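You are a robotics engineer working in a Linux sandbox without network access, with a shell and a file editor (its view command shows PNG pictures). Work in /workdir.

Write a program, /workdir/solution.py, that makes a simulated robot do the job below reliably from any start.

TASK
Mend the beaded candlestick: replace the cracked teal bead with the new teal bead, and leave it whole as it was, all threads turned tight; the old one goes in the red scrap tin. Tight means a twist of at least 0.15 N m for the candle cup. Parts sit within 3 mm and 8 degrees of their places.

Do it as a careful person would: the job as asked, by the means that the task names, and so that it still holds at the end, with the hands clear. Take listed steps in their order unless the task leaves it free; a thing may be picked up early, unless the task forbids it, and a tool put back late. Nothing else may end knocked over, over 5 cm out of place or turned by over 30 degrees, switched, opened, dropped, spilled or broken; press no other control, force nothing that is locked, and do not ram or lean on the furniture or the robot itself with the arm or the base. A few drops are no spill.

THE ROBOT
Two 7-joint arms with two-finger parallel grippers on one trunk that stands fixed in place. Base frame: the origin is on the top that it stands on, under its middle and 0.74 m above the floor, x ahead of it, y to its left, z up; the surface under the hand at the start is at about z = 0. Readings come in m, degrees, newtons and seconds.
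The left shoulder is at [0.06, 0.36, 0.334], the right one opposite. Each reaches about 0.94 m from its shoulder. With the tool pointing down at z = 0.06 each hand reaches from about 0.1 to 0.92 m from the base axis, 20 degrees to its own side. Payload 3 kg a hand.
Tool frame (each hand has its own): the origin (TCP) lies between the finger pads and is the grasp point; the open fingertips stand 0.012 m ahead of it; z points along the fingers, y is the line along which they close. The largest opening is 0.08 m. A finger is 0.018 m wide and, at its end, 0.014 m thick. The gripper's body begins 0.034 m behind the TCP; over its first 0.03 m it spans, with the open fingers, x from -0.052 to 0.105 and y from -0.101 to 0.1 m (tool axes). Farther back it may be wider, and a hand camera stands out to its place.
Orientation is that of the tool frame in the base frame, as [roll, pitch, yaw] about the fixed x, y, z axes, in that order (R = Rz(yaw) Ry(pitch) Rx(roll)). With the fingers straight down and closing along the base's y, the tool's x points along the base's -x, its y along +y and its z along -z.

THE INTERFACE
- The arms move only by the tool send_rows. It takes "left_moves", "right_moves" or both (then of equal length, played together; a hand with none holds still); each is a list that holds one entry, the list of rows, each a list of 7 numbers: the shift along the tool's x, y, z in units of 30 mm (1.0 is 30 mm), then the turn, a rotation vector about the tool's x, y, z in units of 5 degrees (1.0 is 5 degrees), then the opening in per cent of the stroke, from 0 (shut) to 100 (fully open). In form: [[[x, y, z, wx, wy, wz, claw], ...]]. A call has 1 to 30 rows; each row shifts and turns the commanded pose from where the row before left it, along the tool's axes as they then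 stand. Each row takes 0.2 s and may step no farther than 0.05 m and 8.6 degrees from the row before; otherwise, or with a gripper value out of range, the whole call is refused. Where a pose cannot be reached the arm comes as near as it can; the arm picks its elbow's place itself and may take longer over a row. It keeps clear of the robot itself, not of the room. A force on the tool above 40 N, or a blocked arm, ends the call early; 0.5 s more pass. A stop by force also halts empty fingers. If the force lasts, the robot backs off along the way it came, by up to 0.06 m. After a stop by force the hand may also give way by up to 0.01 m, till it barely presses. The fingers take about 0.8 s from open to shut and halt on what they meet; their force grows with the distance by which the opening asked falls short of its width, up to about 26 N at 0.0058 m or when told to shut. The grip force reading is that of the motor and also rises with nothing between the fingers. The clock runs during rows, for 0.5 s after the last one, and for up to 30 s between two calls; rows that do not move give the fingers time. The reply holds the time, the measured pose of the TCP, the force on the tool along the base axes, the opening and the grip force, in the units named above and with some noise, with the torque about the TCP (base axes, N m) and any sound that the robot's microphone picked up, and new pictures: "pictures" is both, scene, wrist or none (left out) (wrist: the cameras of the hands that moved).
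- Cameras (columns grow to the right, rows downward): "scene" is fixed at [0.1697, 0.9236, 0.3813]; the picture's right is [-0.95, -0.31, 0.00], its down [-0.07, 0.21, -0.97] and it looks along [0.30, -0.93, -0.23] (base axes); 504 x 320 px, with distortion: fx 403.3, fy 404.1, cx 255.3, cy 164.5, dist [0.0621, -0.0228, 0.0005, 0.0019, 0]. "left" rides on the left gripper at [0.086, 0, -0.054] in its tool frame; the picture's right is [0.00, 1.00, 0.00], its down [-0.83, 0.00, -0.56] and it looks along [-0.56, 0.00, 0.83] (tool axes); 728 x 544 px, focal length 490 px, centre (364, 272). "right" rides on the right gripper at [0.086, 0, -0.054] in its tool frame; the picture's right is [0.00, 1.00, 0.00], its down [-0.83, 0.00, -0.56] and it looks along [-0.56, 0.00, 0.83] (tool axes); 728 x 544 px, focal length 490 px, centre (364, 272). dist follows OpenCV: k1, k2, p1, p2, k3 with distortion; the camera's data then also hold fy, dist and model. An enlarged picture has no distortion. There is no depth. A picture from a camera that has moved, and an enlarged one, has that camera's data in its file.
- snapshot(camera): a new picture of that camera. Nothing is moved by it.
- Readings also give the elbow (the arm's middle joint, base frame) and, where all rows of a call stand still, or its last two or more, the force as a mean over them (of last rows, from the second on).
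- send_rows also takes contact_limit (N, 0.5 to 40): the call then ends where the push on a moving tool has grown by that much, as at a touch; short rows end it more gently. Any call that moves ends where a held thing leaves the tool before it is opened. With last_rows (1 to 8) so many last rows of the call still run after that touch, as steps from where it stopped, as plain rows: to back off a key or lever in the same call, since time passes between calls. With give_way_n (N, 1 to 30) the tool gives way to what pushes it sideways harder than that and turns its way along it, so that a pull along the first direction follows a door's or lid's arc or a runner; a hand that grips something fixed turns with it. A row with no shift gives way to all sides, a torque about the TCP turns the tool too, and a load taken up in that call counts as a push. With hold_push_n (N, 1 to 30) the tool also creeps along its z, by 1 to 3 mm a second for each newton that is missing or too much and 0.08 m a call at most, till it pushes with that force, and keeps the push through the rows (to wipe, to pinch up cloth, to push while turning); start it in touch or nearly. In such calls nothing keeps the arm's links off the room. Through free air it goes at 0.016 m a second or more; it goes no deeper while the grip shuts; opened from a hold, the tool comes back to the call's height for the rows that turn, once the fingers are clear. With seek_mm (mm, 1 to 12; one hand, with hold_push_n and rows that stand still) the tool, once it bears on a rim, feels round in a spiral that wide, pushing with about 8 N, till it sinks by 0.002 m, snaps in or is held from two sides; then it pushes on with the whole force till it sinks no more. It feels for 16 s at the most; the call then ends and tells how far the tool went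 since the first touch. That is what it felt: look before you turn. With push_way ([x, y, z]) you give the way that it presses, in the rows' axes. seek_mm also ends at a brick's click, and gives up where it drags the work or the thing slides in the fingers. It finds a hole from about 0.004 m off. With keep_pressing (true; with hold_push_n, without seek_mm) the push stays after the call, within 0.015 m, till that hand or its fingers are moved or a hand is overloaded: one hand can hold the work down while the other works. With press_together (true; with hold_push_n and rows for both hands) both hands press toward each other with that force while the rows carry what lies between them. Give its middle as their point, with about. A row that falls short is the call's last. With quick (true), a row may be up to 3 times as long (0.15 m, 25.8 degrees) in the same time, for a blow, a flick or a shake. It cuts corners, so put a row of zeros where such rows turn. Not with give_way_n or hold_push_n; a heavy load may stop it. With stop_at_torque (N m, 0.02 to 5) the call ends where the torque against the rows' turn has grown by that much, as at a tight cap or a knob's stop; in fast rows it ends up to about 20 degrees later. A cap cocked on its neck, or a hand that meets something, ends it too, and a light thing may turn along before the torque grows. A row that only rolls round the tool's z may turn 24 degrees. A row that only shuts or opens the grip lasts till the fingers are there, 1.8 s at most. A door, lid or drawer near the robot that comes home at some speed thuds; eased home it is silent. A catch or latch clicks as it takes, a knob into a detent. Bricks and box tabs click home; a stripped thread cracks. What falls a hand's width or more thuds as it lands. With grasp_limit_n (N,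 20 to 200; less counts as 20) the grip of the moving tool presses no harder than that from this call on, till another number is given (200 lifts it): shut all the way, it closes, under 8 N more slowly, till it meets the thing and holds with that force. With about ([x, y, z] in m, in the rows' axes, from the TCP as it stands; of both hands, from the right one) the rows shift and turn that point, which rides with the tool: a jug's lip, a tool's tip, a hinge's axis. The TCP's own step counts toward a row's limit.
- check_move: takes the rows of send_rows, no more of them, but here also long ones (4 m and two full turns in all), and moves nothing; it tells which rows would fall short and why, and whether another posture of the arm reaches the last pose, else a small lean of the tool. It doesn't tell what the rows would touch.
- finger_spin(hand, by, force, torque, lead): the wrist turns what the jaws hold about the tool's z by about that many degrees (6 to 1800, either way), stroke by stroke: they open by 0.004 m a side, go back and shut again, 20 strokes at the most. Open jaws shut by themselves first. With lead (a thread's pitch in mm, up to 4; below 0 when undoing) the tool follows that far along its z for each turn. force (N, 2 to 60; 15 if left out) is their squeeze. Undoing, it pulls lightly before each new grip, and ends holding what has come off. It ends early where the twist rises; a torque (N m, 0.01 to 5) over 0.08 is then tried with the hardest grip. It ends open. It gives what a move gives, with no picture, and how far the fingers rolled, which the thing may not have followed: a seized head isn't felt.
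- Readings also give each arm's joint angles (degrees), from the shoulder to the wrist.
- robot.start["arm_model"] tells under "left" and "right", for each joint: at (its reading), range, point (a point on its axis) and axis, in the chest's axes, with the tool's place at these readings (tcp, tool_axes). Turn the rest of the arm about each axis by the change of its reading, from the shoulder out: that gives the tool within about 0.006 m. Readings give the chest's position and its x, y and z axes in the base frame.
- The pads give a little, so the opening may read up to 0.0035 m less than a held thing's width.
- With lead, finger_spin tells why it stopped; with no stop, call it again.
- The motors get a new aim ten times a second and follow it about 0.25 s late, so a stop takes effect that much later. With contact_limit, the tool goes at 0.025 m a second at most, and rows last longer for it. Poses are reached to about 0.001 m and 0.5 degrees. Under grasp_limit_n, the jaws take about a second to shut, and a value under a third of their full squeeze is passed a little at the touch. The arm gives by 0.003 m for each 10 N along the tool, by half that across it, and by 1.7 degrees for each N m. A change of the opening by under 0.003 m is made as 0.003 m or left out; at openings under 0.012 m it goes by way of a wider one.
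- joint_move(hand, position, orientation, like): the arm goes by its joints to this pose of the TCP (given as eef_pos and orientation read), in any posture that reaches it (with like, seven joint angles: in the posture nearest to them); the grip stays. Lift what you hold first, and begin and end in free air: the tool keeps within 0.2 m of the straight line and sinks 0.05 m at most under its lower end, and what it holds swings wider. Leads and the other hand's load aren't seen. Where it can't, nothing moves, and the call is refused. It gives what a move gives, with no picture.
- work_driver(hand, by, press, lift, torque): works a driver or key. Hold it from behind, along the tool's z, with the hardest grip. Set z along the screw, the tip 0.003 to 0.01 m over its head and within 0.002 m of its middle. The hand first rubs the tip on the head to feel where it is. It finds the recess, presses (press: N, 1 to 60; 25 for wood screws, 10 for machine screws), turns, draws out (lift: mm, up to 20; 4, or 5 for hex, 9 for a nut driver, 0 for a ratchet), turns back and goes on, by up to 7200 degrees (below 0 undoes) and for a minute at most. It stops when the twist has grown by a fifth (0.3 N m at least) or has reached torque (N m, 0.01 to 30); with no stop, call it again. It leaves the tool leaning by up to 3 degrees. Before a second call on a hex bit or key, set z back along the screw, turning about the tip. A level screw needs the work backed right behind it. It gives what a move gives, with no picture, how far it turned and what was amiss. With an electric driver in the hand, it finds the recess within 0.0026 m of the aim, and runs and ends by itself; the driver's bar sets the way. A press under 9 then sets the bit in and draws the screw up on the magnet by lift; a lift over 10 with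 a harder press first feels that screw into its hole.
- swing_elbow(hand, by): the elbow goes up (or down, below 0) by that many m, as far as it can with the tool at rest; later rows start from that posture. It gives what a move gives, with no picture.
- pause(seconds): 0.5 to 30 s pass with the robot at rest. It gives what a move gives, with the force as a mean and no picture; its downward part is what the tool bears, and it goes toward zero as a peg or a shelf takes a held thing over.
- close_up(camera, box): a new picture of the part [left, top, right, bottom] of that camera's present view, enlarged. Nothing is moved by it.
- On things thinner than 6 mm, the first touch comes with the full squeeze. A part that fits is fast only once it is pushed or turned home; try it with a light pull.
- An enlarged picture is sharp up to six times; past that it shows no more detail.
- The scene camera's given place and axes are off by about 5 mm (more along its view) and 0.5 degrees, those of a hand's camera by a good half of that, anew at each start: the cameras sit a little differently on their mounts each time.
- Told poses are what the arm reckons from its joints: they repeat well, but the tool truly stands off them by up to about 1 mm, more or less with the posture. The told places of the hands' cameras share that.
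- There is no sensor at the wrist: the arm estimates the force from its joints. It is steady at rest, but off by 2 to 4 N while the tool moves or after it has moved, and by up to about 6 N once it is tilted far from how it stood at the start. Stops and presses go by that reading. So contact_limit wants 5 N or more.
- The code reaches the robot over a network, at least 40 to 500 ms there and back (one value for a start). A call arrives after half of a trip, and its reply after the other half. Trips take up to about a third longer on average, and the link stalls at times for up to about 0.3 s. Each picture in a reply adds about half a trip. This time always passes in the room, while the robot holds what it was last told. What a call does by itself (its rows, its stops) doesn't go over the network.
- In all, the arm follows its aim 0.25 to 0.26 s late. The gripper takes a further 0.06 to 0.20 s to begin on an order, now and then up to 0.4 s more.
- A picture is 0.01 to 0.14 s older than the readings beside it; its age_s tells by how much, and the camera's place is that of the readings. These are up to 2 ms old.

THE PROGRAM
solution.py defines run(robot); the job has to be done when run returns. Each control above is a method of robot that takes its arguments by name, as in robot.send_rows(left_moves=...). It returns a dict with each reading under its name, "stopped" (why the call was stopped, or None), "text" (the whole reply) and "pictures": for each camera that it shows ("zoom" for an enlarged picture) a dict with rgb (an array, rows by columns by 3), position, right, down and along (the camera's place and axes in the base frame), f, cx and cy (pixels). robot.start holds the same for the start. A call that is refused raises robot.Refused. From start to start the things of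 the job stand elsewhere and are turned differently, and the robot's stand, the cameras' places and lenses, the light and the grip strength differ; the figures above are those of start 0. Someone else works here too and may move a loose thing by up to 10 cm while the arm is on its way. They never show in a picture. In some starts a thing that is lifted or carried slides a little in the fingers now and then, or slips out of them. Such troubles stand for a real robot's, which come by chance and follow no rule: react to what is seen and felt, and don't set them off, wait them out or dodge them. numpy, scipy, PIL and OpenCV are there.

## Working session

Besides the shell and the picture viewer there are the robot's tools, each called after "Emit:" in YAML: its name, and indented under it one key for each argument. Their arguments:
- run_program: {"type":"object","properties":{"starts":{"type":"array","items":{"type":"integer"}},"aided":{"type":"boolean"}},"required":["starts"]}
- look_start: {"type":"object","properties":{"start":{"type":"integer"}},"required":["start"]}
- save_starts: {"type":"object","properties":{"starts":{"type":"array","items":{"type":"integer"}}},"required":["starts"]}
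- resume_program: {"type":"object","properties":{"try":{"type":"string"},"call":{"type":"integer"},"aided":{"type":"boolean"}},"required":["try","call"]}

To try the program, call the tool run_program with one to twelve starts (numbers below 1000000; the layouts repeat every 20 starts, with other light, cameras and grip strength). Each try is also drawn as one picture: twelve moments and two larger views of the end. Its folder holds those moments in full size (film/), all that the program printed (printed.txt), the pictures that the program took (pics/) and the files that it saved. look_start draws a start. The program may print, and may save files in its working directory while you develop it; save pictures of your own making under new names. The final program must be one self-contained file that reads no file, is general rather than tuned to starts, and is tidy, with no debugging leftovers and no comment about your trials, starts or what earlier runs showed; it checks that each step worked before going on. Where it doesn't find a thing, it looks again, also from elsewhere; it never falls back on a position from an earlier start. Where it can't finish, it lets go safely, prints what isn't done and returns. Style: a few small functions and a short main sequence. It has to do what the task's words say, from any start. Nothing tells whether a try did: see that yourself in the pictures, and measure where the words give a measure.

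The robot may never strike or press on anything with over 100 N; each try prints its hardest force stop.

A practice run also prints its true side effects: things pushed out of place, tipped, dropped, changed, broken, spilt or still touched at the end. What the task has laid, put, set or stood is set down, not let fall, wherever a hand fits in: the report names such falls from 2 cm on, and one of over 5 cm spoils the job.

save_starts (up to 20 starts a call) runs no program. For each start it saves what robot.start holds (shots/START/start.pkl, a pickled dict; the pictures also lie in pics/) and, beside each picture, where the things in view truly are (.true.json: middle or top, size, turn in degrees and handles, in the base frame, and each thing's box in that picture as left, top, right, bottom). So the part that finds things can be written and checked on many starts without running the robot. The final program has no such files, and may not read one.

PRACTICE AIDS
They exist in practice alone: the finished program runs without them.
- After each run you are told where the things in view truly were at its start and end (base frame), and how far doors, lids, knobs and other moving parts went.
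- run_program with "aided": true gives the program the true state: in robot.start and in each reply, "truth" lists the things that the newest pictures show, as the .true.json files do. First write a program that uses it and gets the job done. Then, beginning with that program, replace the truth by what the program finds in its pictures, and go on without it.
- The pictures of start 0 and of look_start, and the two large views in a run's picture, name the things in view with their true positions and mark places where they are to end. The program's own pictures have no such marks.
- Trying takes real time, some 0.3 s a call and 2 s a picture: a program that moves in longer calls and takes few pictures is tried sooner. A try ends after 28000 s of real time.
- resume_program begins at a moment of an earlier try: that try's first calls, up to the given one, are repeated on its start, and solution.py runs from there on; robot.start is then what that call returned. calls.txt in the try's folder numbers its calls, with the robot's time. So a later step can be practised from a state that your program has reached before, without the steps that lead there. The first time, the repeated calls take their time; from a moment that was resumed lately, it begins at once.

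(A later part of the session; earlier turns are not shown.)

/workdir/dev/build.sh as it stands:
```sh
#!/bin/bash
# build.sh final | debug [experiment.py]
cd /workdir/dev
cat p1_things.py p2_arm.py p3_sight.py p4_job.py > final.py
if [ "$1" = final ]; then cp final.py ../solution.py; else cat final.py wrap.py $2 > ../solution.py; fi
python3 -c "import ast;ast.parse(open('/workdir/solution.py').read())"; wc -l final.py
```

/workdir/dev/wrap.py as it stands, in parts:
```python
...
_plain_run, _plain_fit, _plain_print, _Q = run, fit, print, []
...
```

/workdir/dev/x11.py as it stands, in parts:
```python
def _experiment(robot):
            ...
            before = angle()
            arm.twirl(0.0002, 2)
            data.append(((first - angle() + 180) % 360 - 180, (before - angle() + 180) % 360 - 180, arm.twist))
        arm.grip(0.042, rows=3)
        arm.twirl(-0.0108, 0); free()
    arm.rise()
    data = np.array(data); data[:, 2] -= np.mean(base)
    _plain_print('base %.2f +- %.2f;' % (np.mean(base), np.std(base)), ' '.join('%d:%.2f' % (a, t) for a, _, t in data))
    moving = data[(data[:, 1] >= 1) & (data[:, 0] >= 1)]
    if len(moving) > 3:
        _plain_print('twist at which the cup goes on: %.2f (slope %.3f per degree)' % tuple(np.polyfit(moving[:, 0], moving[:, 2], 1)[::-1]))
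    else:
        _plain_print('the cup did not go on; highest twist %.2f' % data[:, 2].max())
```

Emit:
run_program:
  starts: [320,321,322,323,324,325,326,327,328,329]
  aided: false

```text
start 320: the program ran to its end; ended at 1171 s after 609 calls; force stops 0; side effects: none; picture: runs/055_start320/film.png
truly, at the start (base frame, m): candlestick foot middle [0.336, 0.146, 0.093], turned -118.0 degrees; brass spacer middle [0.336, 0.146, 0.041], turned -118.0 degrees; large white bead middle [0.336, 0.146, 0.064], turned -118.0 degrees; new teal bead middle [0.32, 0.331, 0.03], turned -97.0 degrees; brass spacer middle [0.336, 0.146, 0.123], turned -118.0 degrees; large orange bead middle [0.336, 0.146, 0.142], turned -118.0 degrees; drip pan middle [0.336, 0.146, 0.161], turned -118.0 degrees; candle cup middle [0.336, 0.146, 0.183], turned -118.0 degrees; cracked teal bead middle [0.336, 0.146, 0.1], turned -118.0 degrees; scrap tin top [0.336, -0.053, 0.016], turned -97.0 degrees; candlestick leaflet middle [0.618, 0.148, 0.133], turned -91.0 degrees; repair board middle [0.321, 0.16, 0.012], turned -97.0 degrees; red scrap tin middle [0.336, -0.053, 0.026], turned -97.0 degrees
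truly, at the end (base frame, m): candlestick foot middle [0.334, 0.146, 0.093], turned -139.0 degrees; brass spacer middle [0.334, 0.146, 0.041], turned -139.0 degrees; large white bead middle [0.334, 0.146, 0.064], turned -139.0 degrees; new teal bead middle [0.335, 0.146, 0.1], turned 9.0 degrees; brass spacer middle [0.334, 0.146, 0.123], turned -139.0 degrees; large orange bead middle [0.334, 0.146, 0.142], turned -158.0 degrees; drip pan middle [0.334, 0.146, 0.161], turned -51.0 degrees; candle cup middle [0.334, 0.146, 0.183], turned 138.0 degrees; cracked teal bead middle [0.336, -0.05, 0.037], turned 140.0 degrees; scrap tin top [0.336, -0.053, 0.016], turned -97.0 degrees
Looking again: something has been moved.
Looking again: something has been moved.
Looking again: the part slipped from the fingers.
The candlestick is mended.

start 321: the program ran to its end; ended at 1025 s after 497 calls; force stops 0; side effects: none; picture: runs/055_start321/film.png
truly, at the start (base frame, m): candlestick foot middle [0.323, -0.018, 0.093], turned -113.0 degrees; large white bead middle [0.323, -0.018, 0.064], turned -113.0 degrees; brass spacer middle [0.323, -0.018, 0.123], turned -113.0 degrees; large orange bead middle [0.323, -0.018, 0.142], turned -113.0 degrees; drip pan middle [0.323, -0.018, 0.161], turned -113.0 degrees; candle cup middle [0.323, -0.018, 0.183], turned -113.0 degrees; cracked teal bead middle [0.323, -0.018, 0.1], turned -113.0 degrees; candlestick leaflet middle [0.593, 0.015, 0.133], turned -87.0 degrees; red scrap tin middle [0.364, -0.2, 0.026], turned -92.0 degrees; repair board middle [0.331, 0.012, 0.012], turned -92.0 degrees
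truly, at the end (base frame, m): candlestick foot middle [0.323, -0.012, 0.093], turned -115.0 degrees; brass spacer middle [0.324, -0.012, 0.041], turned -116.0 degrees; large white bead middle [0.324, -0.012, 0.064], turned -116.0 degrees; new teal bead middle [0.323, -0.012, 0.1], turned 133.0 degrees; large orange bead middle [0.323, -0.012, 0.142], turned -132.0 degrees; drip pan middle [0.323, -0.012, 0.161], turned -126.0 degrees; candle cup middle [0.323, -0.012, 0.183], turned 127.0 degrees; cracked teal bead middle [0.365, -0.196, 0.037], turned -172.0 degrees; scrap tin top [0.364, -0.199, 0.016], turned -92.0 degrees
The candlestick is mended.

start 322: the program ran to its end; ended at 872 s after 466 calls; force stops 0; side effects: none; picture: runs/055_start322/film.png
truly, at the start (base frame, m): candlestick foot middle [0.272, 0.123, 0.093], turned -88.0 degrees; brass spacer middle [0.272, 0.123, 0.041], turned -88.0 degrees; large white bead middle [0.272, 0.123, 0.064], turned -88.0 degrees; new teal bead middle [0.329, 0.249, 0.03], turned -97.0 degrees; brass spacer middle [0.272, 0.123, 0.123], turned -88.0 degrees; large orange bead middle [0.272, 0.123, 0.142], turned -88.0 degrees; drip pan middle [0.272, 0.123, 0.161], turned -88.0 degrees; candle cup middle [0.272, 0.123, 0.183], turned -88.0 degrees; cracked teal bead middle [0.272, 0.123, 0.1], turned -88.0 degrees; candlestick leaflet middle [0.619, 0.052, 0.133], turned -88.0 degrees; red scrap tin middle [0.344, -0.136, 0.026], turned -97.0 degrees; repair board middle [0.329, 0.078, 0.012], turned -97.0 degrees
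truly, at the end (base frame, m): candlestick foot middle [0.274, 0.126, 0.093], turned -88.0 degrees; brass spacer middle [0.274, 0.126, 0.041], turned -88.0 degrees; large white bead middle [0.274, 0.126, 0.064], turned -88.0 degrees; new teal bead middle [0.274, 0.127, 0.1], turned 7.0 degrees; brass spacer middle [0.274, 0.127, 0.123], turned -88.0 degrees; large orange bead middle [0.274, 0.126, 0.142], turned -104.0 degrees; drip pan middle [0.274, 0.126, 0.161], turned -86.0 degrees; candle cup middle [0.274, 0.126, 0.183], turned 96.0 degrees; cracked teal bead middle [0.344, -0.133, 0.037], turned -154.0 degrees; scrap tin top [0.344, -0.135, 0.016], turned -97.0 degrees
The candlestick is mended.

start 323: the program ran to its end; ended at 957 s after 488 calls; force stops 0; side effects: none; picture: runs/055_start323/film.png
truly, at the start (base frame, m): candlestick foot middle [0.289, 0.11, 0.093], turned -86.0 degrees; brass spacer middle [0.289, 0.11, 0.041], turned -86.0 degrees; large white bead middle [0.289, 0.11, 0.064], turned -86.0 degrees; new teal bead middle [0.322, 0.226, 0.03], turned -87.0 degrees; brass spacer middle [0.289, 0.11, 0.123], turned -86.0 degrees; large orange bead middle [0.289, 0.11, 0.142], turned -86.0 degrees; drip pan middle [0.289, 0.11, 0.161], turned -86.0 degrees; candle cup middle [0.289, 0.11, 0.183], turned -86.0 degrees; cracked teal bead middle [0.289, 0.11, 0.1], turned -86.0 degrees; scrap tin top [0.383, -0.02, 0.016], turned -33.0 degrees; candlestick leaflet middle [0.622, 0.062, 0.133], turned -90.0 degrees; red scrap tin middle [0.383, -0.02, 0.026], turned -33.0 degrees; repair board middle [0.35, 0.057, 0.012], turned -87.0 degrees
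truly, at the end (base frame, m): candlestick foot middle [0.29, 0.116, 0.093], turned -101.0 degrees; brass spacer middle [0.29, 0.116, 0.041], turned -101.0 degrees; large white bead middle [0.29, 0.116, 0.064], turned -101.0 degrees; new teal bead middle [0.291, 0.116, 0.1], turned -16.0 degrees; brass spacer middle [0.291, 0.116, 0.123], turned -103.0 degrees; large orange bead middle [0.291, 0.116, 0.142], turned -102.0 degrees; drip pan middle [0.291, 0.116, 0.161], turned -103.0 degrees; candle cup middle [0.29, 0.116, 0.183], turned 130.0 degrees; cracked teal bead middle [0.383, -0.02, 0.037], turned -105.0 degrees; scrap tin top [0.383, -0.02, 0.016], turned -33.0 degrees
The candlestick is mended.

start 324: the program ran to its end; ended at 1140 s after 517 calls; force stops 0; side effects: none; picture: runs/055_start324/film.png
truly, at the start (base frame, m): candlestick foot middle [0.405, 0.243, 0.093], turned -77.0 degrees; brass spacer middle [0.405, 0.243, 0.041], turned -77.0 degrees; large white bead middle [0.405, 0.243, 0.064], turned -77.0 degrees; new teal bead middle [0.331, 0.335, 0.03], turned -94.0 degrees; brass spacer middle [0.405, 0.243, 0.123], turned -77.0 degrees; large orange bead middle [0.405, 0.243, 0.142], turned -77.0 degrees; drip pan middle [0.405, 0.243, 0.161], turned -77.0 degrees; candle cup middle [0.405, 0.243, 0.183], turned -77.0 degrees; cracked teal bead middle [0.405, 0.243, 0.1], turned -77.0 degrees; scrap tin top [0.349, 0.102, 0.016], turned -111.0 degrees; candlestick leaflet middle [0.609, 0.173, 0.133], turned -89.0 degrees; red scrap tin middle [0.349, 0.102, 0.026], turned -111.0 degrees; repair board middle [0.339, 0.164, 0.012], turned -94.0 degrees
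truly, at the end (base frame, m): candlestick foot middle [0.404, 0.244, 0.093], turned -95.0 degrees; brass spacer middle [0.404, 0.244, 0.041], turned -96.0 degrees; large white bead middle [0.404, 0.244, 0.064], turned -96.0 degrees; new teal bead middle [0.404, 0.245, 0.1], turned -106.0 degrees; brass spacer middle [0.404, 0.244, 0.123], turned -96.0 degrees; large orange bead middle [0.404, 0.244, 0.142], turned -95.0 degrees; drip pan middle [0.404, 0.244, 0.161], turned -95.0 degrees; candle cup middle [0.404, 0.244, 0.183], turned 146.0 degrees; cracked teal bead middle [0.349, 0.106, 0.037], turned -112.0 degrees; scrap tin top [0.349, 0.102, 0.016], turned -111.0 degrees
The candlestick is mended.

start 325: the program ran to its end; ended at 916 s after 489 calls; force stops 0; side effects: none; picture: runs/055_start325/film.png
truly, at the start (base frame, m): candlestick foot middle [0.263, 0.116, 0.093], turned -88.0 degrees; brass spacer middle [0.263, 0.116, 0.041], turned -88.0 degrees; large white bead middle [0.263, 0.116, 0.064], turned -88.0 degrees; new teal bead middle [0.283, 0.266, 0.03], turned -91.0 degrees; brass spacer middle [0.263, 0.116, 0.123], turned -88.0 degrees; large orange bead middle [0.263, 0.116, 0.142], turned -88.0 degrees; drip pan middle [0.263, 0.116, 0.161], turned -88.0 degrees; candle cup middle [0.263, 0.116, 0.183], turned -88.0 degrees; cracked teal bead middle [0.263, 0.116, 0.1], turned -88.0 degrees; candlestick leaflet middle [0.552, 0.127, 0.133], turned -90.0 degrees; red scrap tin middle [0.337, -0.115, 0.026], turned -91.0 degrees; repair board middle [0.301, 0.095, 0.012], turned -91.0 degrees
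truly, at the end (base frame, m): candlestick foot middle [0.26, 0.117, 0.093], turned -110.0 degrees; brass spacer middle [0.26, 0.117, 0.041], turned -110.0 degrees; large white bead middle [0.26, 0.117, 0.064], turned -110.0 degrees; new teal bead middle [0.261, 0.117, 0.1], turned -27.0 degrees; brass spacer middle [0.26, 0.117, 0.123], turned -110.0 degrees; large orange bead middle [0.26, 0.117, 0.142], turned -110.0 degrees; drip pan middle [0.26, 0.117, 0.161], turned -106.0 degrees; candle cup middle [0.26, 0.117, 0.183], turned 84.0 degrees; cracked teal bead middle [0.336, -0.111, 0.037], turned -149.0 degrees; scrap tin top [0.337, -0.115, 0.016], turned -91.0 degrees
The candlestick is mended.

start 326: the program ran to its end; ended at 1143 s after 556 calls; force stops 0; side effects: none; picture: runs/055_start326/film.png
truly, at the start (base frame, m): candlestick foot middle [0.267, 0.227, 0.093], turned -108.0 degrees; brass spacer middle [0.267, 0.227, 0.041], turned -108.0 degrees; large white bead middle [0.267, 0.227, 0.064], turned -108.0 degrees; new teal bead middle [0.289, 0.352, 0.03], turned -94.0 degrees; brass spacer middle [0.267, 0.227, 0.123], turned -108.0 degrees; large orange bead middle [0.267, 0.227, 0.142], turned -108.0 degrees; drip pan middle [0.267, 0.227, 0.161], turned -108.0 degrees; candle cup middle [0.267, 0.227, 0.183], turned -108.0 degrees; cracked teal bead middle [0.267, 0.227, 0.1], turned -108.0 degrees; candlestick leaflet middle [0.568, 0.18, 0.133], turned -88.0 degrees
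truly, at the end (base frame, m): candlestick foot middle [0.272, 0.227, 0.093], turned -125.0 degrees; brass spacer middle [0.272, 0.226, 0.041], turned -125.0 degrees; large white bead middle [0.272, 0.226, 0.064], turned -125.0 degrees; new teal bead middle [0.271, 0.227, 0.1], turned 112.0 degrees; brass spacer middle [0.272, 0.227, 0.123], turned -127.0 degrees; large orange bead middle [0.272, 0.226, 0.142], turned -125.0 degrees; drip pan middle [0.272, 0.226, 0.161], turned 53.0 degrees; candle cup middle [0.272, 0.227, 0.183], turned -83.0 degrees; cracked teal bead middle [0.326, -0.033, 0.037], turned -118.0 degrees; scrap tin top [0.326, -0.03, 0.016], turned -94.0 degrees
Looking again: the part slipped from the fingers.
The candlestick is mended.

start 327: the program ran to its end; ended at 1157 s after 512 calls; force stops 0; side effects: none; picture: runs/055_start327/film.png
truly, at the start (base frame, m): candlestick foot middle [0.39, 0.168, 0.093], turned -104.0 degrees; brass spacer middle [0.39, 0.168, 0.041], turned -104.0 degrees; large white bead middle [0.39, 0.168, 0.064], turned -104.0 degrees; new teal bead middle [0.332, 0.296, 0.03], turned -91.0 degrees; brass spacer middle [0.39, 0.168, 0.123], turned -104.0 degrees; large orange bead middle [0.39, 0.168, 0.142], turned -104.0 degrees; drip pan middle [0.39, 0.168, 0.161], turned -104.0 degrees; candle cup middle [0.39, 0.168, 0.183], turned -104.0 degrees; cracked teal bead middle [0.39, 0.168, 0.1], turned -104.0 degrees; scrap tin top [0.383, -0.085, 0.016], turned -91.0 degrees; candlestick leaflet middle [0.603, 0.082, 0.133], turned -90.0 degrees; red scrap tin middle [0.383, -0.085, 0.026], turned -91.0 degrees; repair board middle [0.348, 0.126, 0.012], turned -91.0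 degrees
truly, at the end (base frame, m): candlestick foot middle [0.396, 0.168, 0.093], turned -115.0 degrees; brass spacer middle [0.396, 0.168, 0.041], turned -116.0 degrees; large white bead middle [0.396, 0.168, 0.064], turned -116.0 degrees; new teal bead middle [0.397, 0.167, 0.1], turned -175.0 degrees; brass spacer middle [0.397, 0.168, 0.123], turned -116.0 degrees; large orange bead middle [0.397, 0.167, 0.142], turned -115.0 degrees; drip pan middle [0.396, 0.167, 0.161], turned -115.0 degrees; candle cup middle [0.396, 0.168, 0.183], turned 103.0 degrees; cracked teal bead middle [0.385, -0.085, 0.037], turned 134.0 degrees; scrap tin top [0.384, -0.085, 0.016], turned -91.0 degrees
The candlestick is mended.

start 328: the program ran to its end; ended at 977 s after 506 calls; force stops 0; side effects: none; picture: runs/055_start328/film.png
truly, at the start (base frame, m): candlestick foot middle [0.331, 0.184, 0.093], turned -133.0 degrees; brass spacer middle [0.331, 0.184, 0.041], turned -133.0 degrees; large white bead middle [0.331, 0.184, 0.064], turned -133.0 degrees; new teal bead middle [0.338, 0.278, 0.03], turned -89.0 degrees; brass spacer middle [0.331, 0.184, 0.123], turned -133.0 degrees; large orange bead middle [0.331, 0.184, 0.142], turned -133.0 degrees; drip pan middle [0.331, 0.184, 0.161], turned -133.0 degrees; candle cup middle [0.331, 0.184, 0.183], turned -133.0 degrees; cracked teal bead middle [0.331, 0.184, 0.1], turned -133.0 degrees; scrap tin top [0.339, 0.035, 0.016], turned -139.0 degrees; candlestick leaflet middle [0.617, 0.056, 0.133], turned -90.0 degrees; red scrap tin middle [0.339, 0.035, 0.026], turned -139.0 degrees; repair board middle [0.361, 0.108, 0.012], turned -89.0 degrees
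truly, at the end (base frame, m): candlestick foot middle [0.33, 0.187, 0.093], turned -135.0 degrees; brass spacer middle [0.33, 0.187, 0.041], turned -136.0 degrees; large white bead middle [0.33, 0.187, 0.064], turned -136.0 degrees; new teal bead middle [0.33, 0.187, 0.1], turned 159.0 degrees; brass spacer middle [0.33, 0.187, 0.123], turned -136.0 degrees; large orange bead middle [0.331, 0.187, 0.142], turned -137.0 degrees; drip pan middle [0.331, 0.187, 0.161], turned -136.0 degrees; candle cup middle [0.33, 0.187, 0.183], turned 90.0 degrees; cracked teal bead middle [0.339, 0.036, 0.037], turned 28.0 degrees; scrap tin top [0.339, 0.035, 0.016], turned -139.0 degrees
The candlestick is mended.

start 329: the program ran to its end; ended at 1176 s after 537 calls; force stops 0; side effects: none; picture: runs/055_start329/film.png
truly, at the start (base frame, m): candlestick foot middle [0.285, 0.184, 0.093], turned -90.0 degrees; brass spacer middle [0.285, 0.184, 0.041], turned -90.0 degrees; large white bead middle [0.285, 0.184, 0.064], turned -90.0 degrees; new teal bead middle [0.319, 0.268, 0.03], turned -87.0 degrees; brass spacer middle [0.285, 0.184, 0.123], turned -90.0 degrees; large orange bead middle [0.285, 0.184, 0.142], turned -90.0 degrees; drip pan middle [0.285, 0.184, 0.161], turned -90.0 degrees; candle cup middle [0.285, 0.184, 0.183], turned -90.0 degrees; cracked teal bead middle [0.285, 0.184, 0.1], turned -90.0 degrees; candlestick leaflet middle [0.617, 0.111, 0.133], turned -88.0 degrees; red scrap tin middle [0.391, 0.022, 0.026], turned 141.0 degrees; repair board middle [0.349, 0.099, 0.012], turned -87.0 degrees
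truly, at the end (base frame, m): candlestick foot middle [0.283, 0.182, 0.093], turned -98.0 degrees; brass spacer middle [0.283, 0.182, 0.041], turned -98.0 degrees; large white bead middle [0.283, 0.182, 0.064], turned -98.0 degrees; new teal bead middle [0.284, 0.182, 0.1], turned -156.0 degrees; brass spacer middle [0.283, 0.182, 0.123], turned -98.0 degrees; large orange bead middle [0.283, 0.182, 0.142], turned -114.0 degrees; drip pan middle [0.283, 0.182, 0.161], turned -102.0 degrees; candle cup middle [0.283, 0.182, 0.183], turned 119.0 degrees; cracked teal bead middle [0.392, 0.021, 0.037], turned -3.0 degrees; scrap tin top [0.391, 0.022, 0.016], turned 141.0 degrees
Looking again: the part slipped from the fingers.
Looking again: the part slipped from the fingers.
The candlestick is mended.
```

Emit:
run_program:
  starts: [330,331,332,333,334,335,336,337,338,339]
  aided: false

```text
start 330: the program ran to its end; ended at 1504 s after 648 calls; force stops 0; side effects: none; picture: runs/056_start330/film.png
truly, at the start (base frame, m): candlestick foot middle [0.354, 0.244, 0.093], turned -55.0 degrees; brass spacer middle [0.354, 0.244, 0.041], turned -55.0 degrees; large white bead middle [0.354, 0.244, 0.064], turned -55.0 degrees; new teal bead middle [0.274, 0.292, 0.03], turned -88.0 degrees; brass spacer middle [0.354, 0.244, 0.123], turned -55.0 degrees; large orange bead middle [0.354, 0.244, 0.142], turned -55.0 degrees; drip pan middle [0.354, 0.244, 0.161], turned -55.0 degrees; candle cup middle [0.354, 0.244, 0.183], turned -55.0 degrees; cracked teal bead middle [0.354, 0.244, 0.1], turned -55.0 degrees; scrap tin top [0.271, 0.065, 0.016], turned 111.0 degrees; candlestick leaflet middle [0.571, 0.207, 0.133],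 turned -92.0 degrees; red scrap tin middle [0.271, 0.065, 0.026], turned 111.0 degrees; repair board middle [0.299, 0.123, 0.012], turned -88.0 degrees
truly, at the end (base frame, m): candlestick foot middle [0.358, 0.243, 0.093], turned -59.0 degrees; brass spacer middle [0.358, 0.244, 0.041], turned -60.0 degrees; large white bead middle [0.358, 0.244, 0.064], turned -60.0 degrees; new teal bead middle [0.358, 0.244, 0.1], turned -23.0 degrees; brass spacer middle [0.359, 0.243, 0.123], turned -90.0 degrees; large orange bead middle [0.358, 0.243, 0.142], turned -56.0 degrees; drip pan middle [0.358, 0.243, 0.161], turned -64.0 degrees; candle cup middle [0.358, 0.243, 0.183], turned 29.0 degrees; cracked teal bead middle [0.272, 0.066, 0.037], turned 28.0 degrees; scrap tin top [0.272, 0.065, 0.016], turned 111.0 degrees
Looking again: the new bead did not come to its seat.
Looking again: the part slipped from the fingers.
Looking again: the part slipped from the fingers.
Looking again: the brass spacer is no longer in the fingers.
The candlestick is mended.

start 331: the program ran to its end; ended at 1232 s after 569 calls; force stops 0; side effects: none; picture: runs/056_start331/film.png
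truly, at the start (base frame, m): candlestick foot middle [0.315, 0.112, 0.093], turned -71.0 degrees; brass spacer middle [0.315, 0.112, 0.041], turned -71.0 degrees; large white bead middle [0.315, 0.112, 0.064], turned -71.0 degrees; new teal bead middle [0.318, 0.267, 0.03], turned -89.0 degrees; brass spacer middle [0.315, 0.112, 0.123], turned -71.0 degrees; large orange bead middle [0.315, 0.112, 0.142], turned -71.0 degrees; drip pan middle [0.315, 0.112, 0.161], turned -71.0 degrees; candle cup middle [0.315, 0.112, 0.183], turned -71.0 degrees; cracked teal bead middle [0.315, 0.112, 0.1], turned -71.0 degrees; scrap tin top [0.386, -0.111, 0.016], turned -89.0 degrees; candlestick leaflet middle [0.611, 0.071, 0.133], turned -91.0 degrees; red scrap tin middle [0.386, -0.111, 0.026], turned -89.0 degrees
truly, at the end (base frame, m): candlestick foot middle [0.317, 0.111, 0.093], turned -89.0 degrees; brass spacer middle [0.317, 0.111, 0.041], turned -90.0 degrees; large white bead middle [0.317, 0.111, 0.064], turned -90.0 degrees; new teal bead middle [0.317, 0.112, 0.1], turned -24.0 degrees; brass spacer middle [0.317, 0.112, 0.123], turned -90.0 degrees; large orange bead middle [0.317, 0.112, 0.142], turned -124.0 degrees; drip pan middle [0.317, 0.112, 0.161], turned -90.0 degrees; candle cup middle [0.317, 0.111, 0.183], turned 136.0 degrees; cracked teal bead middle [0.385, -0.111, 0.037], turned -140.0 degrees; scrap tin top [0.386, -0.111, 0.016], turned -89.0 degrees
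Looking again: the orange bead is not where it was.
Looking again: the part slipped from the fingers.
The candlestick is mended.

start 332: the program ran to its end; ended at 1094 s after 512 calls; force stops 0; side effects: none; picture: runs/056_start332/film.png
truly, at the start (base frame, m): candlestick foot middle [0.215, -0.008, 0.093], turned -93.0 degrees; large white bead middle [0.215, -0.008, 0.064], turned -93.0 degrees; new teal bead middle [0.236, 0.257, 0.03], turned -91.0 degrees; drip pan middle [0.215, -0.008, 0.161], turned -93.0 degrees; candle cup middle [0.215, -0.008, 0.183], turned -93.0 degrees; cracked teal bead middle [0.215, -0.008, 0.1], turned -93.0 degrees; scrap tin top [0.307, 0.148, 0.016], turned 91.0 degrees; candlestick leaflet middle [0.503, 0.015, 0.133], turned -90.0 degrees; red scrap tin middle [0.307, 0.148, 0.026], turned 91.0 degrees
truly, at the end (base frame, m): candlestick foot middle [0.214, -0.008, 0.093], turned -117.0 degrees; large white bead middle [0.214, -0.008, 0.064], turned -118.0 degrees; new teal bead middle [0.214, -0.008, 0.1], turned -20.0 degrees; drip pan middle [0.214, -0.008, 0.161], turned -43.0 degrees; candle cup middle [0.214, -0.008, 0.183], turned 94.0 degrees; cracked teal bead middle [0.308, 0.151, 0.037], turned 42.0 degrees; scrap tin top [0.307, 0.149, 0.016], turned 91.0 degrees
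The candlestick is mended.

start 333: the program ran to its end; ended at 1251 s after 574 calls; force stops 0; side effects: none; picture: runs/056_start333/film.png
truly, at the start (base frame, m): candlestick foot middle [0.362, 0.13, 0.093], turned -123.0 degrees; brass spacer middle [0.362, 0.13, 0.041], turned -123.0 degrees; large white bead middle [0.362, 0.13, 0.064], turned -123.0 degrees; new teal bead middle [0.316, 0.22, 0.03], turned -91.0 degrees; brass spacer middle [0.362, 0.13, 0.123], turned -123.0 degrees; large orange bead middle [0.362, 0.13, 0.142], turned -123.0 degrees; drip pan middle [0.362, 0.13, 0.161], turned -123.0 degrees; candle cup middle [0.362, 0.13, 0.183], turned -123.0 degrees; cracked teal bead middle [0.362, 0.13, 0.1], turned -123.0 degrees; candlestick leaflet middle [0.607, 0.081, 0.133], turned -86.0 degrees; red scrap tin middle [0.369, -0.161, 0.026], turned -91.0 degrees; repair board middle [0.333, 0.05, 0.012], turned -91.0 degrees
truly, at the end (base frame, m): candlestick foot middle [0.361, 0.135, 0.093], turned -161.0 degrees; brass spacer middle [0.362, 0.136, 0.041], turned -161.0 degrees; large white bead middle [0.362, 0.136, 0.064], turned -161.0 degrees; new teal bead middle [0.362, 0.136, 0.1], turned 115.0 degrees; brass spacer middle [0.362, 0.135, 0.123], turned -160.0 degrees; large orange bead middle [0.362, 0.135, 0.142], turned -162.0 degrees; drip pan middle [0.362, 0.135, 0.161], turned -40.0 degrees; candle cup middle [0.361, 0.135, 0.183], turned -80.0 degrees; cracked teal bead middle [0.369, -0.16, 0.037], turned 143.0 degrees; scrap tin top [0.369, -0.16, 0.016], turned -91.0 degrees
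Looking again: the fingers did not get the drip pan.
The candlestick is mended.

start 334: the program ran to its end; ended at 1019 s after 481 calls; force stops 0; side effects: none; picture: runs/056_start334/film.png
truly, at the start (base frame, m): candlestick foot middle [0.156, 0.1, 0.093], turned -119.0 degrees; large white bead middle [0.156, 0.1, 0.064], turned -119.0 degrees; new teal bead middle [0.188, 0.174, 0.03], turned -91.0 degrees; drip pan middle [0.156, 0.1, 0.161], turned -119.0 degrees; candle cup middle [0.156, 0.1, 0.183], turned -119.0 degrees; cracked teal bead middle [0.156, 0.1, 0.1], turned -119.0 degrees; scrap tin top [0.271, -0.072, 0.016], turned 13.0 degrees; candlestick leaflet middle [0.477, 0.061, 0.133], turned -89.0 degrees; red scrap tin middle [0.271, -0.072, 0.026], turned 13.0 degrees
truly, at the end (base frame, m): candlestick foot middle [0.163, 0.099, 0.093], turned -145.0 degrees; large white bead middle [0.163, 0.099, 0.064], turned -145.0 degrees; new teal bead middle [0.163, 0.099, 0.1], turned -132.0 degrees; drip pan middle [0.163, 0.1, 0.161], turned -134.0 degrees; candle cup middle [0.163, 0.099, 0.183], turned 74.0 degrees; cracked teal bead middle [0.273, -0.071, 0.037], turned -32.0 degrees; scrap tin top [0.271, -0.072, 0.016], turned 13.0 degrees
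The candlestick is mended.

start 335: the program ran to its end; ended at 1168 s after 565 calls; force stops 0; side effects: none; picture: runs/056_start335/film.png
truly, at the start (base frame, m): candlestick foot middle [0.333, 0.135, 0.093], turned -120.0 degrees; large white bead middle [0.333, 0.135, 0.064], turned -120.0 degrees; new teal bead middle [0.32, 0.262, 0.03], turned -92.0 degrees; drip pan middle [0.333, 0.135, 0.161], turned -120.0 degrees; candle cup middle [0.333, 0.135, 0.183], turned -120.0 degrees; cracked teal bead middle [0.333, 0.135, 0.1], turned -120.0 degrees; scrap tin top [0.368, -0.12, 0.016], turned -92.0 degrees; candlestick leaflet middle [0.598, -0.066, 0.133], turned -89.0 degrees; red scrap tin middle [0.368, -0.12, 0.026], turned -92.0 degrees
truly, at the end (base frame, m): candlestick foot middle [0.338, 0.137, 0.093], turned -128.0 degrees; large white bead middle [0.338, 0.137, 0.064], turned -128.0 degrees; new teal bead middle [0.338, 0.136, 0.1], turned -77.0 degrees; drip pan middle [0.339, 0.136, 0.161], turned -83.0 degrees; candle cup middle [0.338, 0.137, 0.183], turned 85.0 degrees; cracked teal bead middle [0.37, -0.121, 0.037], turned 142.0 degrees; scrap tin top [0.368, -0.12, 0.016], turned -92.0 degrees
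Looking again: the fingers did not get the drip pan.
The candlestick is mended.

start 336: the program ran to its end; ended at 945 s after 505 calls; force stops 0; side effects: none; picture: runs/056_start336/film.png
truly, at the start (base frame, m): candlestick foot middle [0.285, 0.174, 0.093], turned -105.0 degrees; brass spacer middle [0.285, 0.174, 0.041], turned -105.0 degrees; large white bead middle [0.285, 0.174, 0.064], turned -105.0 degrees; new teal bead middle [0.33, 0.262, 0.03], turned -98.0 degrees; brass spacer middle [0.285, 0.174, 0.123], turned -105.0 degrees; large orange bead middle [0.285, 0.174, 0.142], turned -105.0 degrees; drip pan middle [0.285, 0.174, 0.161], turned -105.0 degrees; candle cup middle [0.285, 0.174, 0.183], turned -105.0 degrees; cracked teal bead middle [0.285, 0.174, 0.1], turned -105.0 degrees; candlestick leaflet middle [0.626, 0.024, 0.133], turned -90.0 degrees; repair board middle [0.325, 0.091, 0.012], turned -98.0 degrees; red scrap tin middle [0.334, -0.123, 0.026], turned -98.0 degrees
truly, at the end (base frame, m): candlestick foot middle [0.289, 0.17, 0.093], turned -119.0 degrees; brass spacer middle [0.289, 0.169, 0.041], turned -120.0 degrees; large white bead middle [0.289, 0.169, 0.064], turned -120.0 degrees; new teal bead middle [0.289, 0.169, 0.1], turned 23.0 degrees; brass spacer middle [0.289, 0.17, 0.123], turned -120.0 degrees; large orange bead middle [0.289, 0.17, 0.142], turned -124.0 degrees; drip pan middle [0.289, 0.17, 0.161], turned -125.0 degrees; candle cup middle [0.289, 0.17, 0.183], turned 110.0 degrees; cracked teal bead middle [0.335, -0.125, 0.037], turned -146.0 degrees; scrap tin top [0.334, -0.123, 0.016], turned -98.0 degrees
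Looking again: the candlestick is not where it was.
The candlestick is mended.

start 337: the program ran to its end; ended at 999 s after 473 calls; force stops 0; side effects: none; picture: runs/056_start337/film.png
truly, at the start (base frame, m): candlestick foot middle [0.323, 0.128, 0.093], turned -100.0 degrees; brass spacer middle [0.323, 0.128, 0.041], turned -100.0 degrees; large white bead middle [0.323, 0.128, 0.064], turned -100.0 degrees; new teal bead middle [0.231, 0.221, 0.03], turned -88.0 degrees; brass spacer middle [0.323, 0.128, 0.123], turned -100.0 degrees; large orange bead middle [0.323, 0.128, 0.142], turned -100.0 degrees; drip pan middle [0.323, 0.128, 0.161], turned -100.0 degrees; candle cup middle [0.323, 0.128, 0.183], turned -100.0 degrees; cracked teal bead middle [0.323, 0.128, 0.1], turned -100.0 degrees; scrap tin top [0.281, -0.031, 0.016], turned 145.0 degrees; candlestick leaflet middle [0.526, 0.074, 0.133], turned -88.0 degrees; red scrap tin middle [0.281, -0.031, 0.026], turned 145.0 degrees; repair board middle [0.258, 0.052, 0.012], turned -88.0 degrees
truly, at the end (base frame, m): candlestick foot middle [0.32, 0.129, 0.093], turned -119.0 degrees; brass spacer middle [0.32, 0.129, 0.041], turned -119.0 degrees; large white bead middle [0.32, 0.129, 0.064], turned -119.0 degrees; new teal bead middle [0.32, 0.129, 0.1], turned -59.0 degrees; brass spacer middle [0.32, 0.13, 0.123], turned -119.0 degrees; large orange bead middle [0.32, 0.13, 0.142], turned -118.0 degrees; drip pan middle [0.32, 0.13, 0.161], turned -108.0 degrees; candle cup middle [0.32, 0.129, 0.183], turned 120.0 degrees; cracked teal bead middle [0.28, -0.03, 0.037], turned -138.0 degrees; scrap tin top [0.281, -0.031, 0.016], turned 145.0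 degrees
The candlestick is mended.

start 338: the program ran to its end; ended at 971 s after 488 calls; force stops 0; side effects: none; picture: runs/056_start338/film.png
truly, at the start (base frame, m): candlestick foot middle [0.286, 0.081, 0.093], turned -78.0 degrees; brass spacer middle [0.286, 0.081, 0.041], turned -78.0 degrees; large white bead middle [0.286, 0.081, 0.064], turned -78.0 degrees; new teal bead middle [0.284, 0.319, 0.03], turned -95.0 degrees; brass spacer middle [0.286, 0.081, 0.123], turned -78.0 degrees; large orange bead middle [0.286, 0.081, 0.142], turned -78.0 degrees; drip pan middle [0.286, 0.081, 0.161], turned -78.0 degrees; candle cup middle [0.286, 0.081, 0.183], turned -78.0 degrees; cracked teal bead middle [0.286, 0.081, 0.1], turned -78.0 degrees; scrap tin top [0.314, -0.065, 0.016], turned -95.0 degrees; candlestick leaflet middle [0.564, 0.125, 0.133], turned -89.0 degrees; red scrap tin middle [0.314, -0.065, 0.026], turned -95.0 degrees
truly, at the end (base frame, m): candlestick foot middle [0.289, 0.08, 0.093], turned -98.0 degrees; brass spacer middle [0.289, 0.079, 0.041], turned -98.0 degrees; large white bead middle [0.289, 0.079, 0.064], turned -98.0 degrees; new teal bead middle [0.289, 0.079, 0.1], turned -7.0 degrees; brass spacer middle [0.29, 0.079, 0.123], turned -98.0 degrees; large orange bead middle [0.29, 0.08, 0.142], turned -99.0 degrees; drip pan middle [0.29, 0.08, 0.161], turned -98.0 degrees; candle cup middle [0.289, 0.08, 0.183], turned 120.0 degrees; cracked teal bead middle [0.315, -0.064, 0.037], turned -151.0 degrees; scrap tin top [0.315, -0.064, 0.016], turned -94.0 degrees
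The candlestick is mended.

start 339: the program ran to its end; ended at 1033 s after 556 calls; force stops 0; side effects: none; picture: runs/056_start339/film.png
truly, at the start (base frame, m): candlestick foot middle [0.278, 0.194, 0.093], turned -124.0 degrees; brass spacer middle [0.278, 0.194, 0.041], turned -124.0 degrees; large white bead middle [0.278, 0.194, 0.064], turned -124.0 degrees; new teal bead middle [0.271, 0.304, 0.03], turned -93.0 degrees; brass spacer middle [0.278, 0.194, 0.123], turned -124.0 degrees; large orange bead middle [0.278, 0.194, 0.142], turned -124.0 degrees; drip pan middle [0.278, 0.194, 0.161], turned -124.0 degrees; candle cup middle [0.278, 0.194, 0.183], turned -124.0 degrees; cracked teal bead middle [0.278, 0.194, 0.1], turned -124.0 degrees; candlestick leaflet middle [0.565, 0.119, 0.133], turned -92.0 degrees; red scrap tin middle [0.312, -0.079, 0.026], turned -93.0 degrees; repair board middle [0.282, 0.133, 0.012], turned -93.0 degrees
truly, at the end (base frame, m): candlestick foot middle [0.277, 0.198, 0.093], turned -137.0 degrees; brass spacer middle [0.277, 0.198, 0.041], turned -138.0 degrees; large white bead middle [0.277, 0.198, 0.064], turned -138.0 degrees; new teal bead middle [0.277, 0.198, 0.1], turned 54.0 degrees; brass spacer middle [0.277, 0.198, 0.123], turned -138.0 degrees; large orange bead middle [0.277, 0.198, 0.142], turned -137.0 degrees; drip pan middle [0.277, 0.198, 0.161], turned -111.0 degrees; candle cup middle [0.277, 0.198, 0.183], turned 92.0 degrees; cracked teal bead middle [0.311, -0.078, 0.037], turned -144.0 degrees; scrap tin top [0.311, -0.078, 0.016], turned -93.0 degrees
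Looking again: the part slipped from the fingers.
The candlestick is mended.
```

```bash
cd /workdir/dev; cp ../solution.py final_tested_055_056.py; python3 - <<'EOF'
s=open('x11.py').read()
i=s.index("    moving = data[")
s=s[:i]+'''    moving = data[(data[:, 1] >= 1) & (data[:, 0] >= 2)]
    _plain_print('highest three %.2f;' % np.sort(data[:, 2])[-3:].mean(), 'goes on at %.2f (%d samples)' % (np.mean(moving[:, 2] - 0.003 * moving[:, 0]), len(moving)) if len(moving) else 'did not go on')
'''
open('x11.py','w').write(s)
EOF
./build.sh debug x11.py
```

```text
1115 final.py
```

Emit:
resume_program:
  try: "056_start330"
  call: 648
  aided: true

```text
start 330: the program ran to its end; ended at 1574 s after 52 calls; force stops 0; side effects: none; picture: runs/057_start330/film.png
truly, at the start (base frame, m): candlestick foot middle [0.354, 0.244, 0.093], turned -55.0 degrees; brass spacer middle [0.354, 0.244, 0.041], turned -55.0 degrees; large white bead middle [0.354, 0.244, 0.064], turned -55.0 degrees; new teal bead middle [0.274, 0.292, 0.03], turned -88.0 degrees; brass spacer middle [0.354, 0.244, 0.123], turned -55.0 degrees; large orange bead middle [0.354, 0.244, 0.142], turned -55.0 degrees; drip pan middle [0.354, 0.244, 0.161], turned -55.0 degrees; candle cup middle [0.354, 0.244, 0.183], turned -55.0 degrees; cracked teal bead middle [0.354, 0.244, 0.1], turned -55.0 degrees; scrap tin top [0.271, 0.065, 0.016], turned 111.0 degrees; candlestick leaflet middle [0.571, 0.207, 0.133], turned -92.0 degrees; red scrap tin middle [0.271, 0.065, 0.026], turned 111.0 degrees; repair board middle [0.299, 0.123, 0.012], turned -88.0 degrees
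truly, at the end (base frame, m): candlestick foot middle [0.359, 0.244, 0.093], turned -61.0 degrees; brass spacer middle [0.359, 0.244, 0.041], turned -61.0 degrees; large white bead middle [0.359, 0.244, 0.064], turned -61.0 degrees; new teal bead middle [0.359, 0.244, 0.1], turned -25.0 degrees; brass spacer middle [0.359, 0.244, 0.123], turned -92.0 degrees; large orange bead middle [0.359, 0.243, 0.142], turned -58.0 degrees; drip pan middle [0.359, 0.243, 0.161], turned -66.0 degrees; candle cup middle [0.359, 0.244, 0.183], turned 25.0 degrees; cracked teal bead middle [0.273, 0.066, 0.037], turned 28.0 degrees; scrap tin top [0.272, 0.065, 0.016], turned 111.0 degrees; candlestick leaflet middle [0.571, 0.207, 0.133], turned -92.0 degrees; repair board middle [0.3, 0.123, 0.012], turned -88.0 degrees; red scrap tin middle [0.272, 0.065, 0.026], turned 111.0 degrees
base 0.15 +- 0.09; 0:0.28 0:0.19 0:0.20 -1:-0.04 -1:-0.01 0:0.07 0:0.02 0:0.24 0:0.24 1:0.19 1:0.32 2:0.36 2:0.08 2:0.19 2:0.11 2:0.02 2:0.04 2:0.02
highest three 0.32; goes on at 0.35 (1 samples)
```

Emit:
resume_program:
  try: "056_start331"
  call: 569
  aided: true

```text
start 331: the program ran to its end; ended at 1297 s after 52 calls; force stops 0; side effects: none; picture: runs/058_start331/film.png
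truly, at the start (base frame, m): candlestick foot middle [0.315, 0.112, 0.093], turned -71.0 degrees; brass spacer middle [0.315, 0.112, 0.041], turned -71.0 degrees; large white bead middle [0.315, 0.112, 0.064], turned -71.0 degrees; new teal bead middle [0.318, 0.267, 0.03], turned -89.0 degrees; brass spacer middle [0.315, 0.112, 0.123], turned -71.0 degrees; large orange bead middle [0.315, 0.112, 0.142], turned -71.0 degrees; drip pan middle [0.315, 0.112, 0.161], turned -71.0 degrees; candle cup middle [0.315, 0.112, 0.183], turned -71.0 degrees; cracked teal bead middle [0.315, 0.112, 0.1], turned -71.0 degrees; scrap tin top [0.386, -0.111, 0.016], turned -89.0 degrees; candlestick leaflet middle [0.611, 0.071, 0.133], turned -91.0 degrees; red scrap tin middle [0.386, -0.111, 0.026], turned -89.0 degrees
truly, at the end (base frame, m): candlestick foot middle [0.317, 0.111, 0.093], turned -91.0 degrees; brass spacer middle [0.317, 0.111, 0.041], turned -92.0 degrees; large white bead middle [0.317, 0.111, 0.064], turned -92.0 degrees; new teal bead middle [0.317, 0.111, 0.1], turned -27.0 degrees; brass spacer middle [0.317, 0.111, 0.123], turned -93.0 degrees; large orange bead middle [0.317, 0.111, 0.142], turned -127.0 degrees; drip pan middle [0.317, 0.111, 0.161], turned -93.0 degrees; candle cup middle [0.317, 0.111, 0.183], turned 131.0 degrees; cracked teal bead middle [0.385, -0.111, 0.037], turned -140.0 degrees; scrap tin top [0.386, -0.111, 0.016], turned -89.0 degrees; repair board middle [0.341, 0.098, 0.012], turned -89.0 degrees; red scrap tin middle [0.386, -0.111, 0.026], turned -89.0 degrees; candlestick leaflet middle [0.611, 0.071, 0.133], turned -91.0 degrees
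base -0.02 +- 0.10; 0:0.24 1:0.13 0:0.22 0:0.15 1:0.20 1:0.14 1:0.21 1:0.21 1:0.17 1:0.17 1:0.15 2:0.25 1:0.23 2:0.25 2:0.23 2:0.20 3:0.09 3:0.14
highest three 0.24; goes on at 0.19 (3 samples)
```

Emit:
resume_program:
  try: "056_start332"
  call: 512
  aided: true

```text
start 332: the program ran to its end; ended at 1159 s after 52 calls; force stops 0; side effects: none; picture: runs/059_start332/film.png
truly, at the start (base frame, m): candlestick foot middle [0.215, -0.008, 0.093], turned -93.0 degrees; large white bead middle [0.215, -0.008, 0.064], turned -93.0 degrees; new teal bead middle [0.236, 0.257, 0.03], turned -91.0 degrees; drip pan middle [0.215, -0.008, 0.161], turned -93.0 degrees; candle cup middle [0.215, -0.008, 0.183], turned -93.0 degrees; cracked teal bead middle [0.215, -0.008, 0.1], turned -93.0 degrees; scrap tin top [0.307, 0.148, 0.016], turned 91.0 degrees; candlestick leaflet middle [0.503, 0.015, 0.133], turned -90.0 degrees; red scrap tin middle [0.307, 0.148, 0.026], turned 91.0 degrees
truly, at the end (base frame, m): candlestick foot middle [0.214, -0.008, 0.093], turned -118.0 degrees; large white bead middle [0.214, -0.008, 0.064], turned -119.0 degrees; new teal bead middle [0.214, -0.008, 0.1], turned -22.0 degrees; brass spacer middle [0.214, -0.008, 0.123], turned -180.0 degrees; drip pan middle [0.214, -0.008, 0.161], turned -45.0 degrees; candle cup middle [0.214, -0.008, 0.183], turned 86.0 degrees; cracked teal bead middle [0.308, 0.151, 0.037], turned 42.0 degrees; scrap tin top [0.307, 0.149, 0.016], turned 91.0 degrees; repair board middle [0.254, 0.087, 0.012], turned -91.0 degrees; red scrap tin middle [0.307, 0.149, 0.026], turned 91.0 degrees; candlestick leaflet middle [0.503, 0.015, 0.133], turned -90.0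 degrees
base -0.04 +- 0.05; 1:0.20 1:0.19 1:0.14 1:0.09 1:0.13 1:0.14 1:0.17 2:0.36 3:0.44 4:0.37 5:0.27 5:0.27 5:0.40 6:0.25 6:0.30 7:0.24 7:0.21 6:0.25
highest three 0.40; goes on at 0.31 (6 samples)
```

Emit:
resume_program:
  try: "056_start333"
  call: 574
  aided: true

```text
start 333: the program ran to its end; ended at 1317 s after 52 calls; force stops 0; side effects: none; picture: runs/060_start333/film.png
truly, at the start (base frame, m): candlestick foot middle [0.362, 0.13, 0.093], turned -123.0 degrees; brass spacer middle [0.362, 0.13, 0.041], turned -123.0 degrees; large white bead middle [0.362, 0.13, 0.064], turned -123.0 degrees; new teal bead middle [0.316, 0.22, 0.03], turned -91.0 degrees; brass spacer middle [0.362, 0.13, 0.123], turned -123.0 degrees; large orange bead middle [0.362, 0.13, 0.142], turned -123.0 degrees; drip pan middle [0.362, 0.13, 0.161], turned -123.0 degrees; candle cup middle [0.362, 0.13, 0.183], turned -123.0 degrees; cracked teal bead middle [0.362, 0.13, 0.1], turned -123.0 degrees; candlestick leaflet middle [0.607, 0.081, 0.133], turned -86.0 degrees; red scrap tin middle [0.369, -0.161, 0.026], turned -91.0 degrees; repair board middle [0.333, 0.05, 0.012], turned -91.0 degrees
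truly, at the end (base frame, m): candlestick foot middle [0.361, 0.136, 0.093], turned -163.0 degrees; brass spacer middle [0.362, 0.136, 0.041], turned -164.0 degrees; large white bead middle [0.362, 0.136, 0.064], turned -164.0 degrees; new teal bead middle [0.362, 0.136, 0.1], turned 112.0 degrees; brass spacer middle [0.362, 0.136, 0.123], turned -162.0 degrees; large orange bead middle [0.362, 0.135, 0.142], turned -165.0 degrees; drip pan middle [0.362, 0.135, 0.161], turned -43.0 degrees; candle cup middle [0.361, 0.136, 0.182], turned -98.0 degrees; cracked teal bead middle [0.369, -0.16, 0.037], turned 143.0 degrees; repair board middle [0.333, 0.051, 0.012], turned -91.0 degrees; candlestick leaflet middle [0.607, 0.081, 0.133], turned -86.0 degrees; red scrap tin middle [0.369, -0.16, 0.026], turned -91.0 degrees
base 0.10 +- 0.06; 1:0.32 3:0.42 5:0.57 7:0.46 9:0.30 10:0.47 12:0.34 14:0.37 15:0.43 16:0.48 15:0.25 16:0.20 16:0.34 16:0.18 16:0.15 16:0.19 16:0.04 16:-0.09
highest three 0.50; goes on at 0.36 (9 samples)
```

Emit:
resume_program:
  try: "056_start334"
  call: 481
  aided: true

```text
start 334: the program ran to its end; ended at 1085 s after 52 calls; force stops 0; side effects: none; picture: runs/061_start334/film.png
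truly, at the start (base frame, m): candlestick foot middle [0.156, 0.1, 0.093], turned -119.0 degrees; large white bead middle [0.156, 0.1, 0.064], turned -119.0 degrees; new teal bead middle [0.188, 0.174, 0.03], turned -91.0 degrees; drip pan middle [0.156, 0.1, 0.161], turned -119.0 degrees; candle cup middle [0.156, 0.1, 0.183], turned -119.0 degrees; cracked teal bead middle [0.156, 0.1, 0.1], turned -119.0 degrees; scrap tin top [0.271, -0.072, 0.016], turned 13.0 degrees; candlestick leaflet middle [0.477, 0.061, 0.133], turned -89.0 degrees; red scrap tin middle [0.271, -0.072, 0.026], turned 13.0 degrees
truly, at the end (base frame, m): candlestick foot middle [0.164, 0.1, 0.093], turned -146.0 degrees; large white bead middle [0.164, 0.1, 0.064], turned -146.0 degrees; new teal bead middle [0.164, 0.099, 0.1], turned -133.0 degrees; brass spacer middle [0.164, 0.099, 0.123], turned -147.0 degrees; drip pan middle [0.164, 0.1, 0.161], turned -135.0 degrees; candle cup middle [0.164, 0.1, 0.183], turned 70.0 degrees; cracked teal bead middle [0.274, -0.072, 0.037], turned -32.0 degrees; repair board middle [0.206, 0.004, 0.012], turned -91.0 degrees; red scrap tin middle [0.271, -0.072, 0.026], turned 13.0 degrees; candlestick leaflet middle [0.477, 0.061, 0.133], turned -89.0 degrees
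base 0.05 +- 0.05; 0:0.03 0:0.14 0:0.15 1:0.16 1:0.20 1:0.10 1:0.06 1:0.42 2:0.55 3:0.21 3:0.19 3:0.29 3:0.21 4:0.16 4:0.14 3:0.17 3:0.06 3:-0.02
highest three 0.42; goes on at 0.30 (3 samples)
```

Emit:
resume_program:
  try: "056_start335"
  call: 565
  aided: true

```text
start 335: the program ran to its end; ended at 1228 s after 52 calls; force stops 0; side effects: none; picture: runs/062_start335/film.png
truly, at the start (base frame, m): candlestick foot middle [0.333, 0.135, 0.093], turned -120.0 degrees; large white bead middle [0.333, 0.135, 0.064], turned -120.0 degrees; new teal bead middle [0.32, 0.262, 0.03], turned -92.0 degrees; drip pan middle [0.333, 0.135, 0.161], turned -120.0 degrees; candle cup middle [0.333, 0.135, 0.183], turned -120.0 degrees; cracked teal bead middle [0.333, 0.135, 0.1], turned -120.0 degrees; scrap tin top [0.368, -0.12, 0.016], turned -92.0 degrees; candlestick leaflet middle [0.598, -0.066, 0.133], turned -89.0 degrees; red scrap tin middle [0.368, -0.12, 0.026], turned -92.0 degrees
truly, at the end (base frame, m): candlestick foot middle [0.34, 0.137, 0.093], turned -131.0 degrees; large white bead middle [0.34, 0.137, 0.064], turned -132.0 degrees; new teal bead middle [0.34, 0.136, 0.1], turned -81.0 degrees; brass spacer middle [0.339, 0.137, 0.123], turned -132.0 degrees; drip pan middle [0.34, 0.137, 0.161], turned -87.0 degrees; candle cup middle [0.34, 0.137, 0.183], turned 72.0 degrees; cracked teal bead middle [0.37, -0.121, 0.037], turned 142.0 degrees; scrap tin top [0.369, -0.119, 0.016], turned -92.0 degrees; repair board middle [0.335, 0.092, 0.012], turned -92.0 degrees; red scrap tin middle [0.369, -0.119, 0.026], turned -92.0 degrees; candlestick leaflet middle [0.598, -0.066, 0.133], turned -89.0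 degrees
base 0.06 +- 0.06; 0:0.46 1:0.31 1:0.41 1:0.35 1:0.23 1:0.17 1:0.24 1:0.20 1:0.14 2:0.27 4:0.31 6:0.32 8:0.31 8:0.29 8:0.24 9:0.50 9:0.36 10:0.27
highest three 0.45; goes on at 0.31 (6 samples)
```

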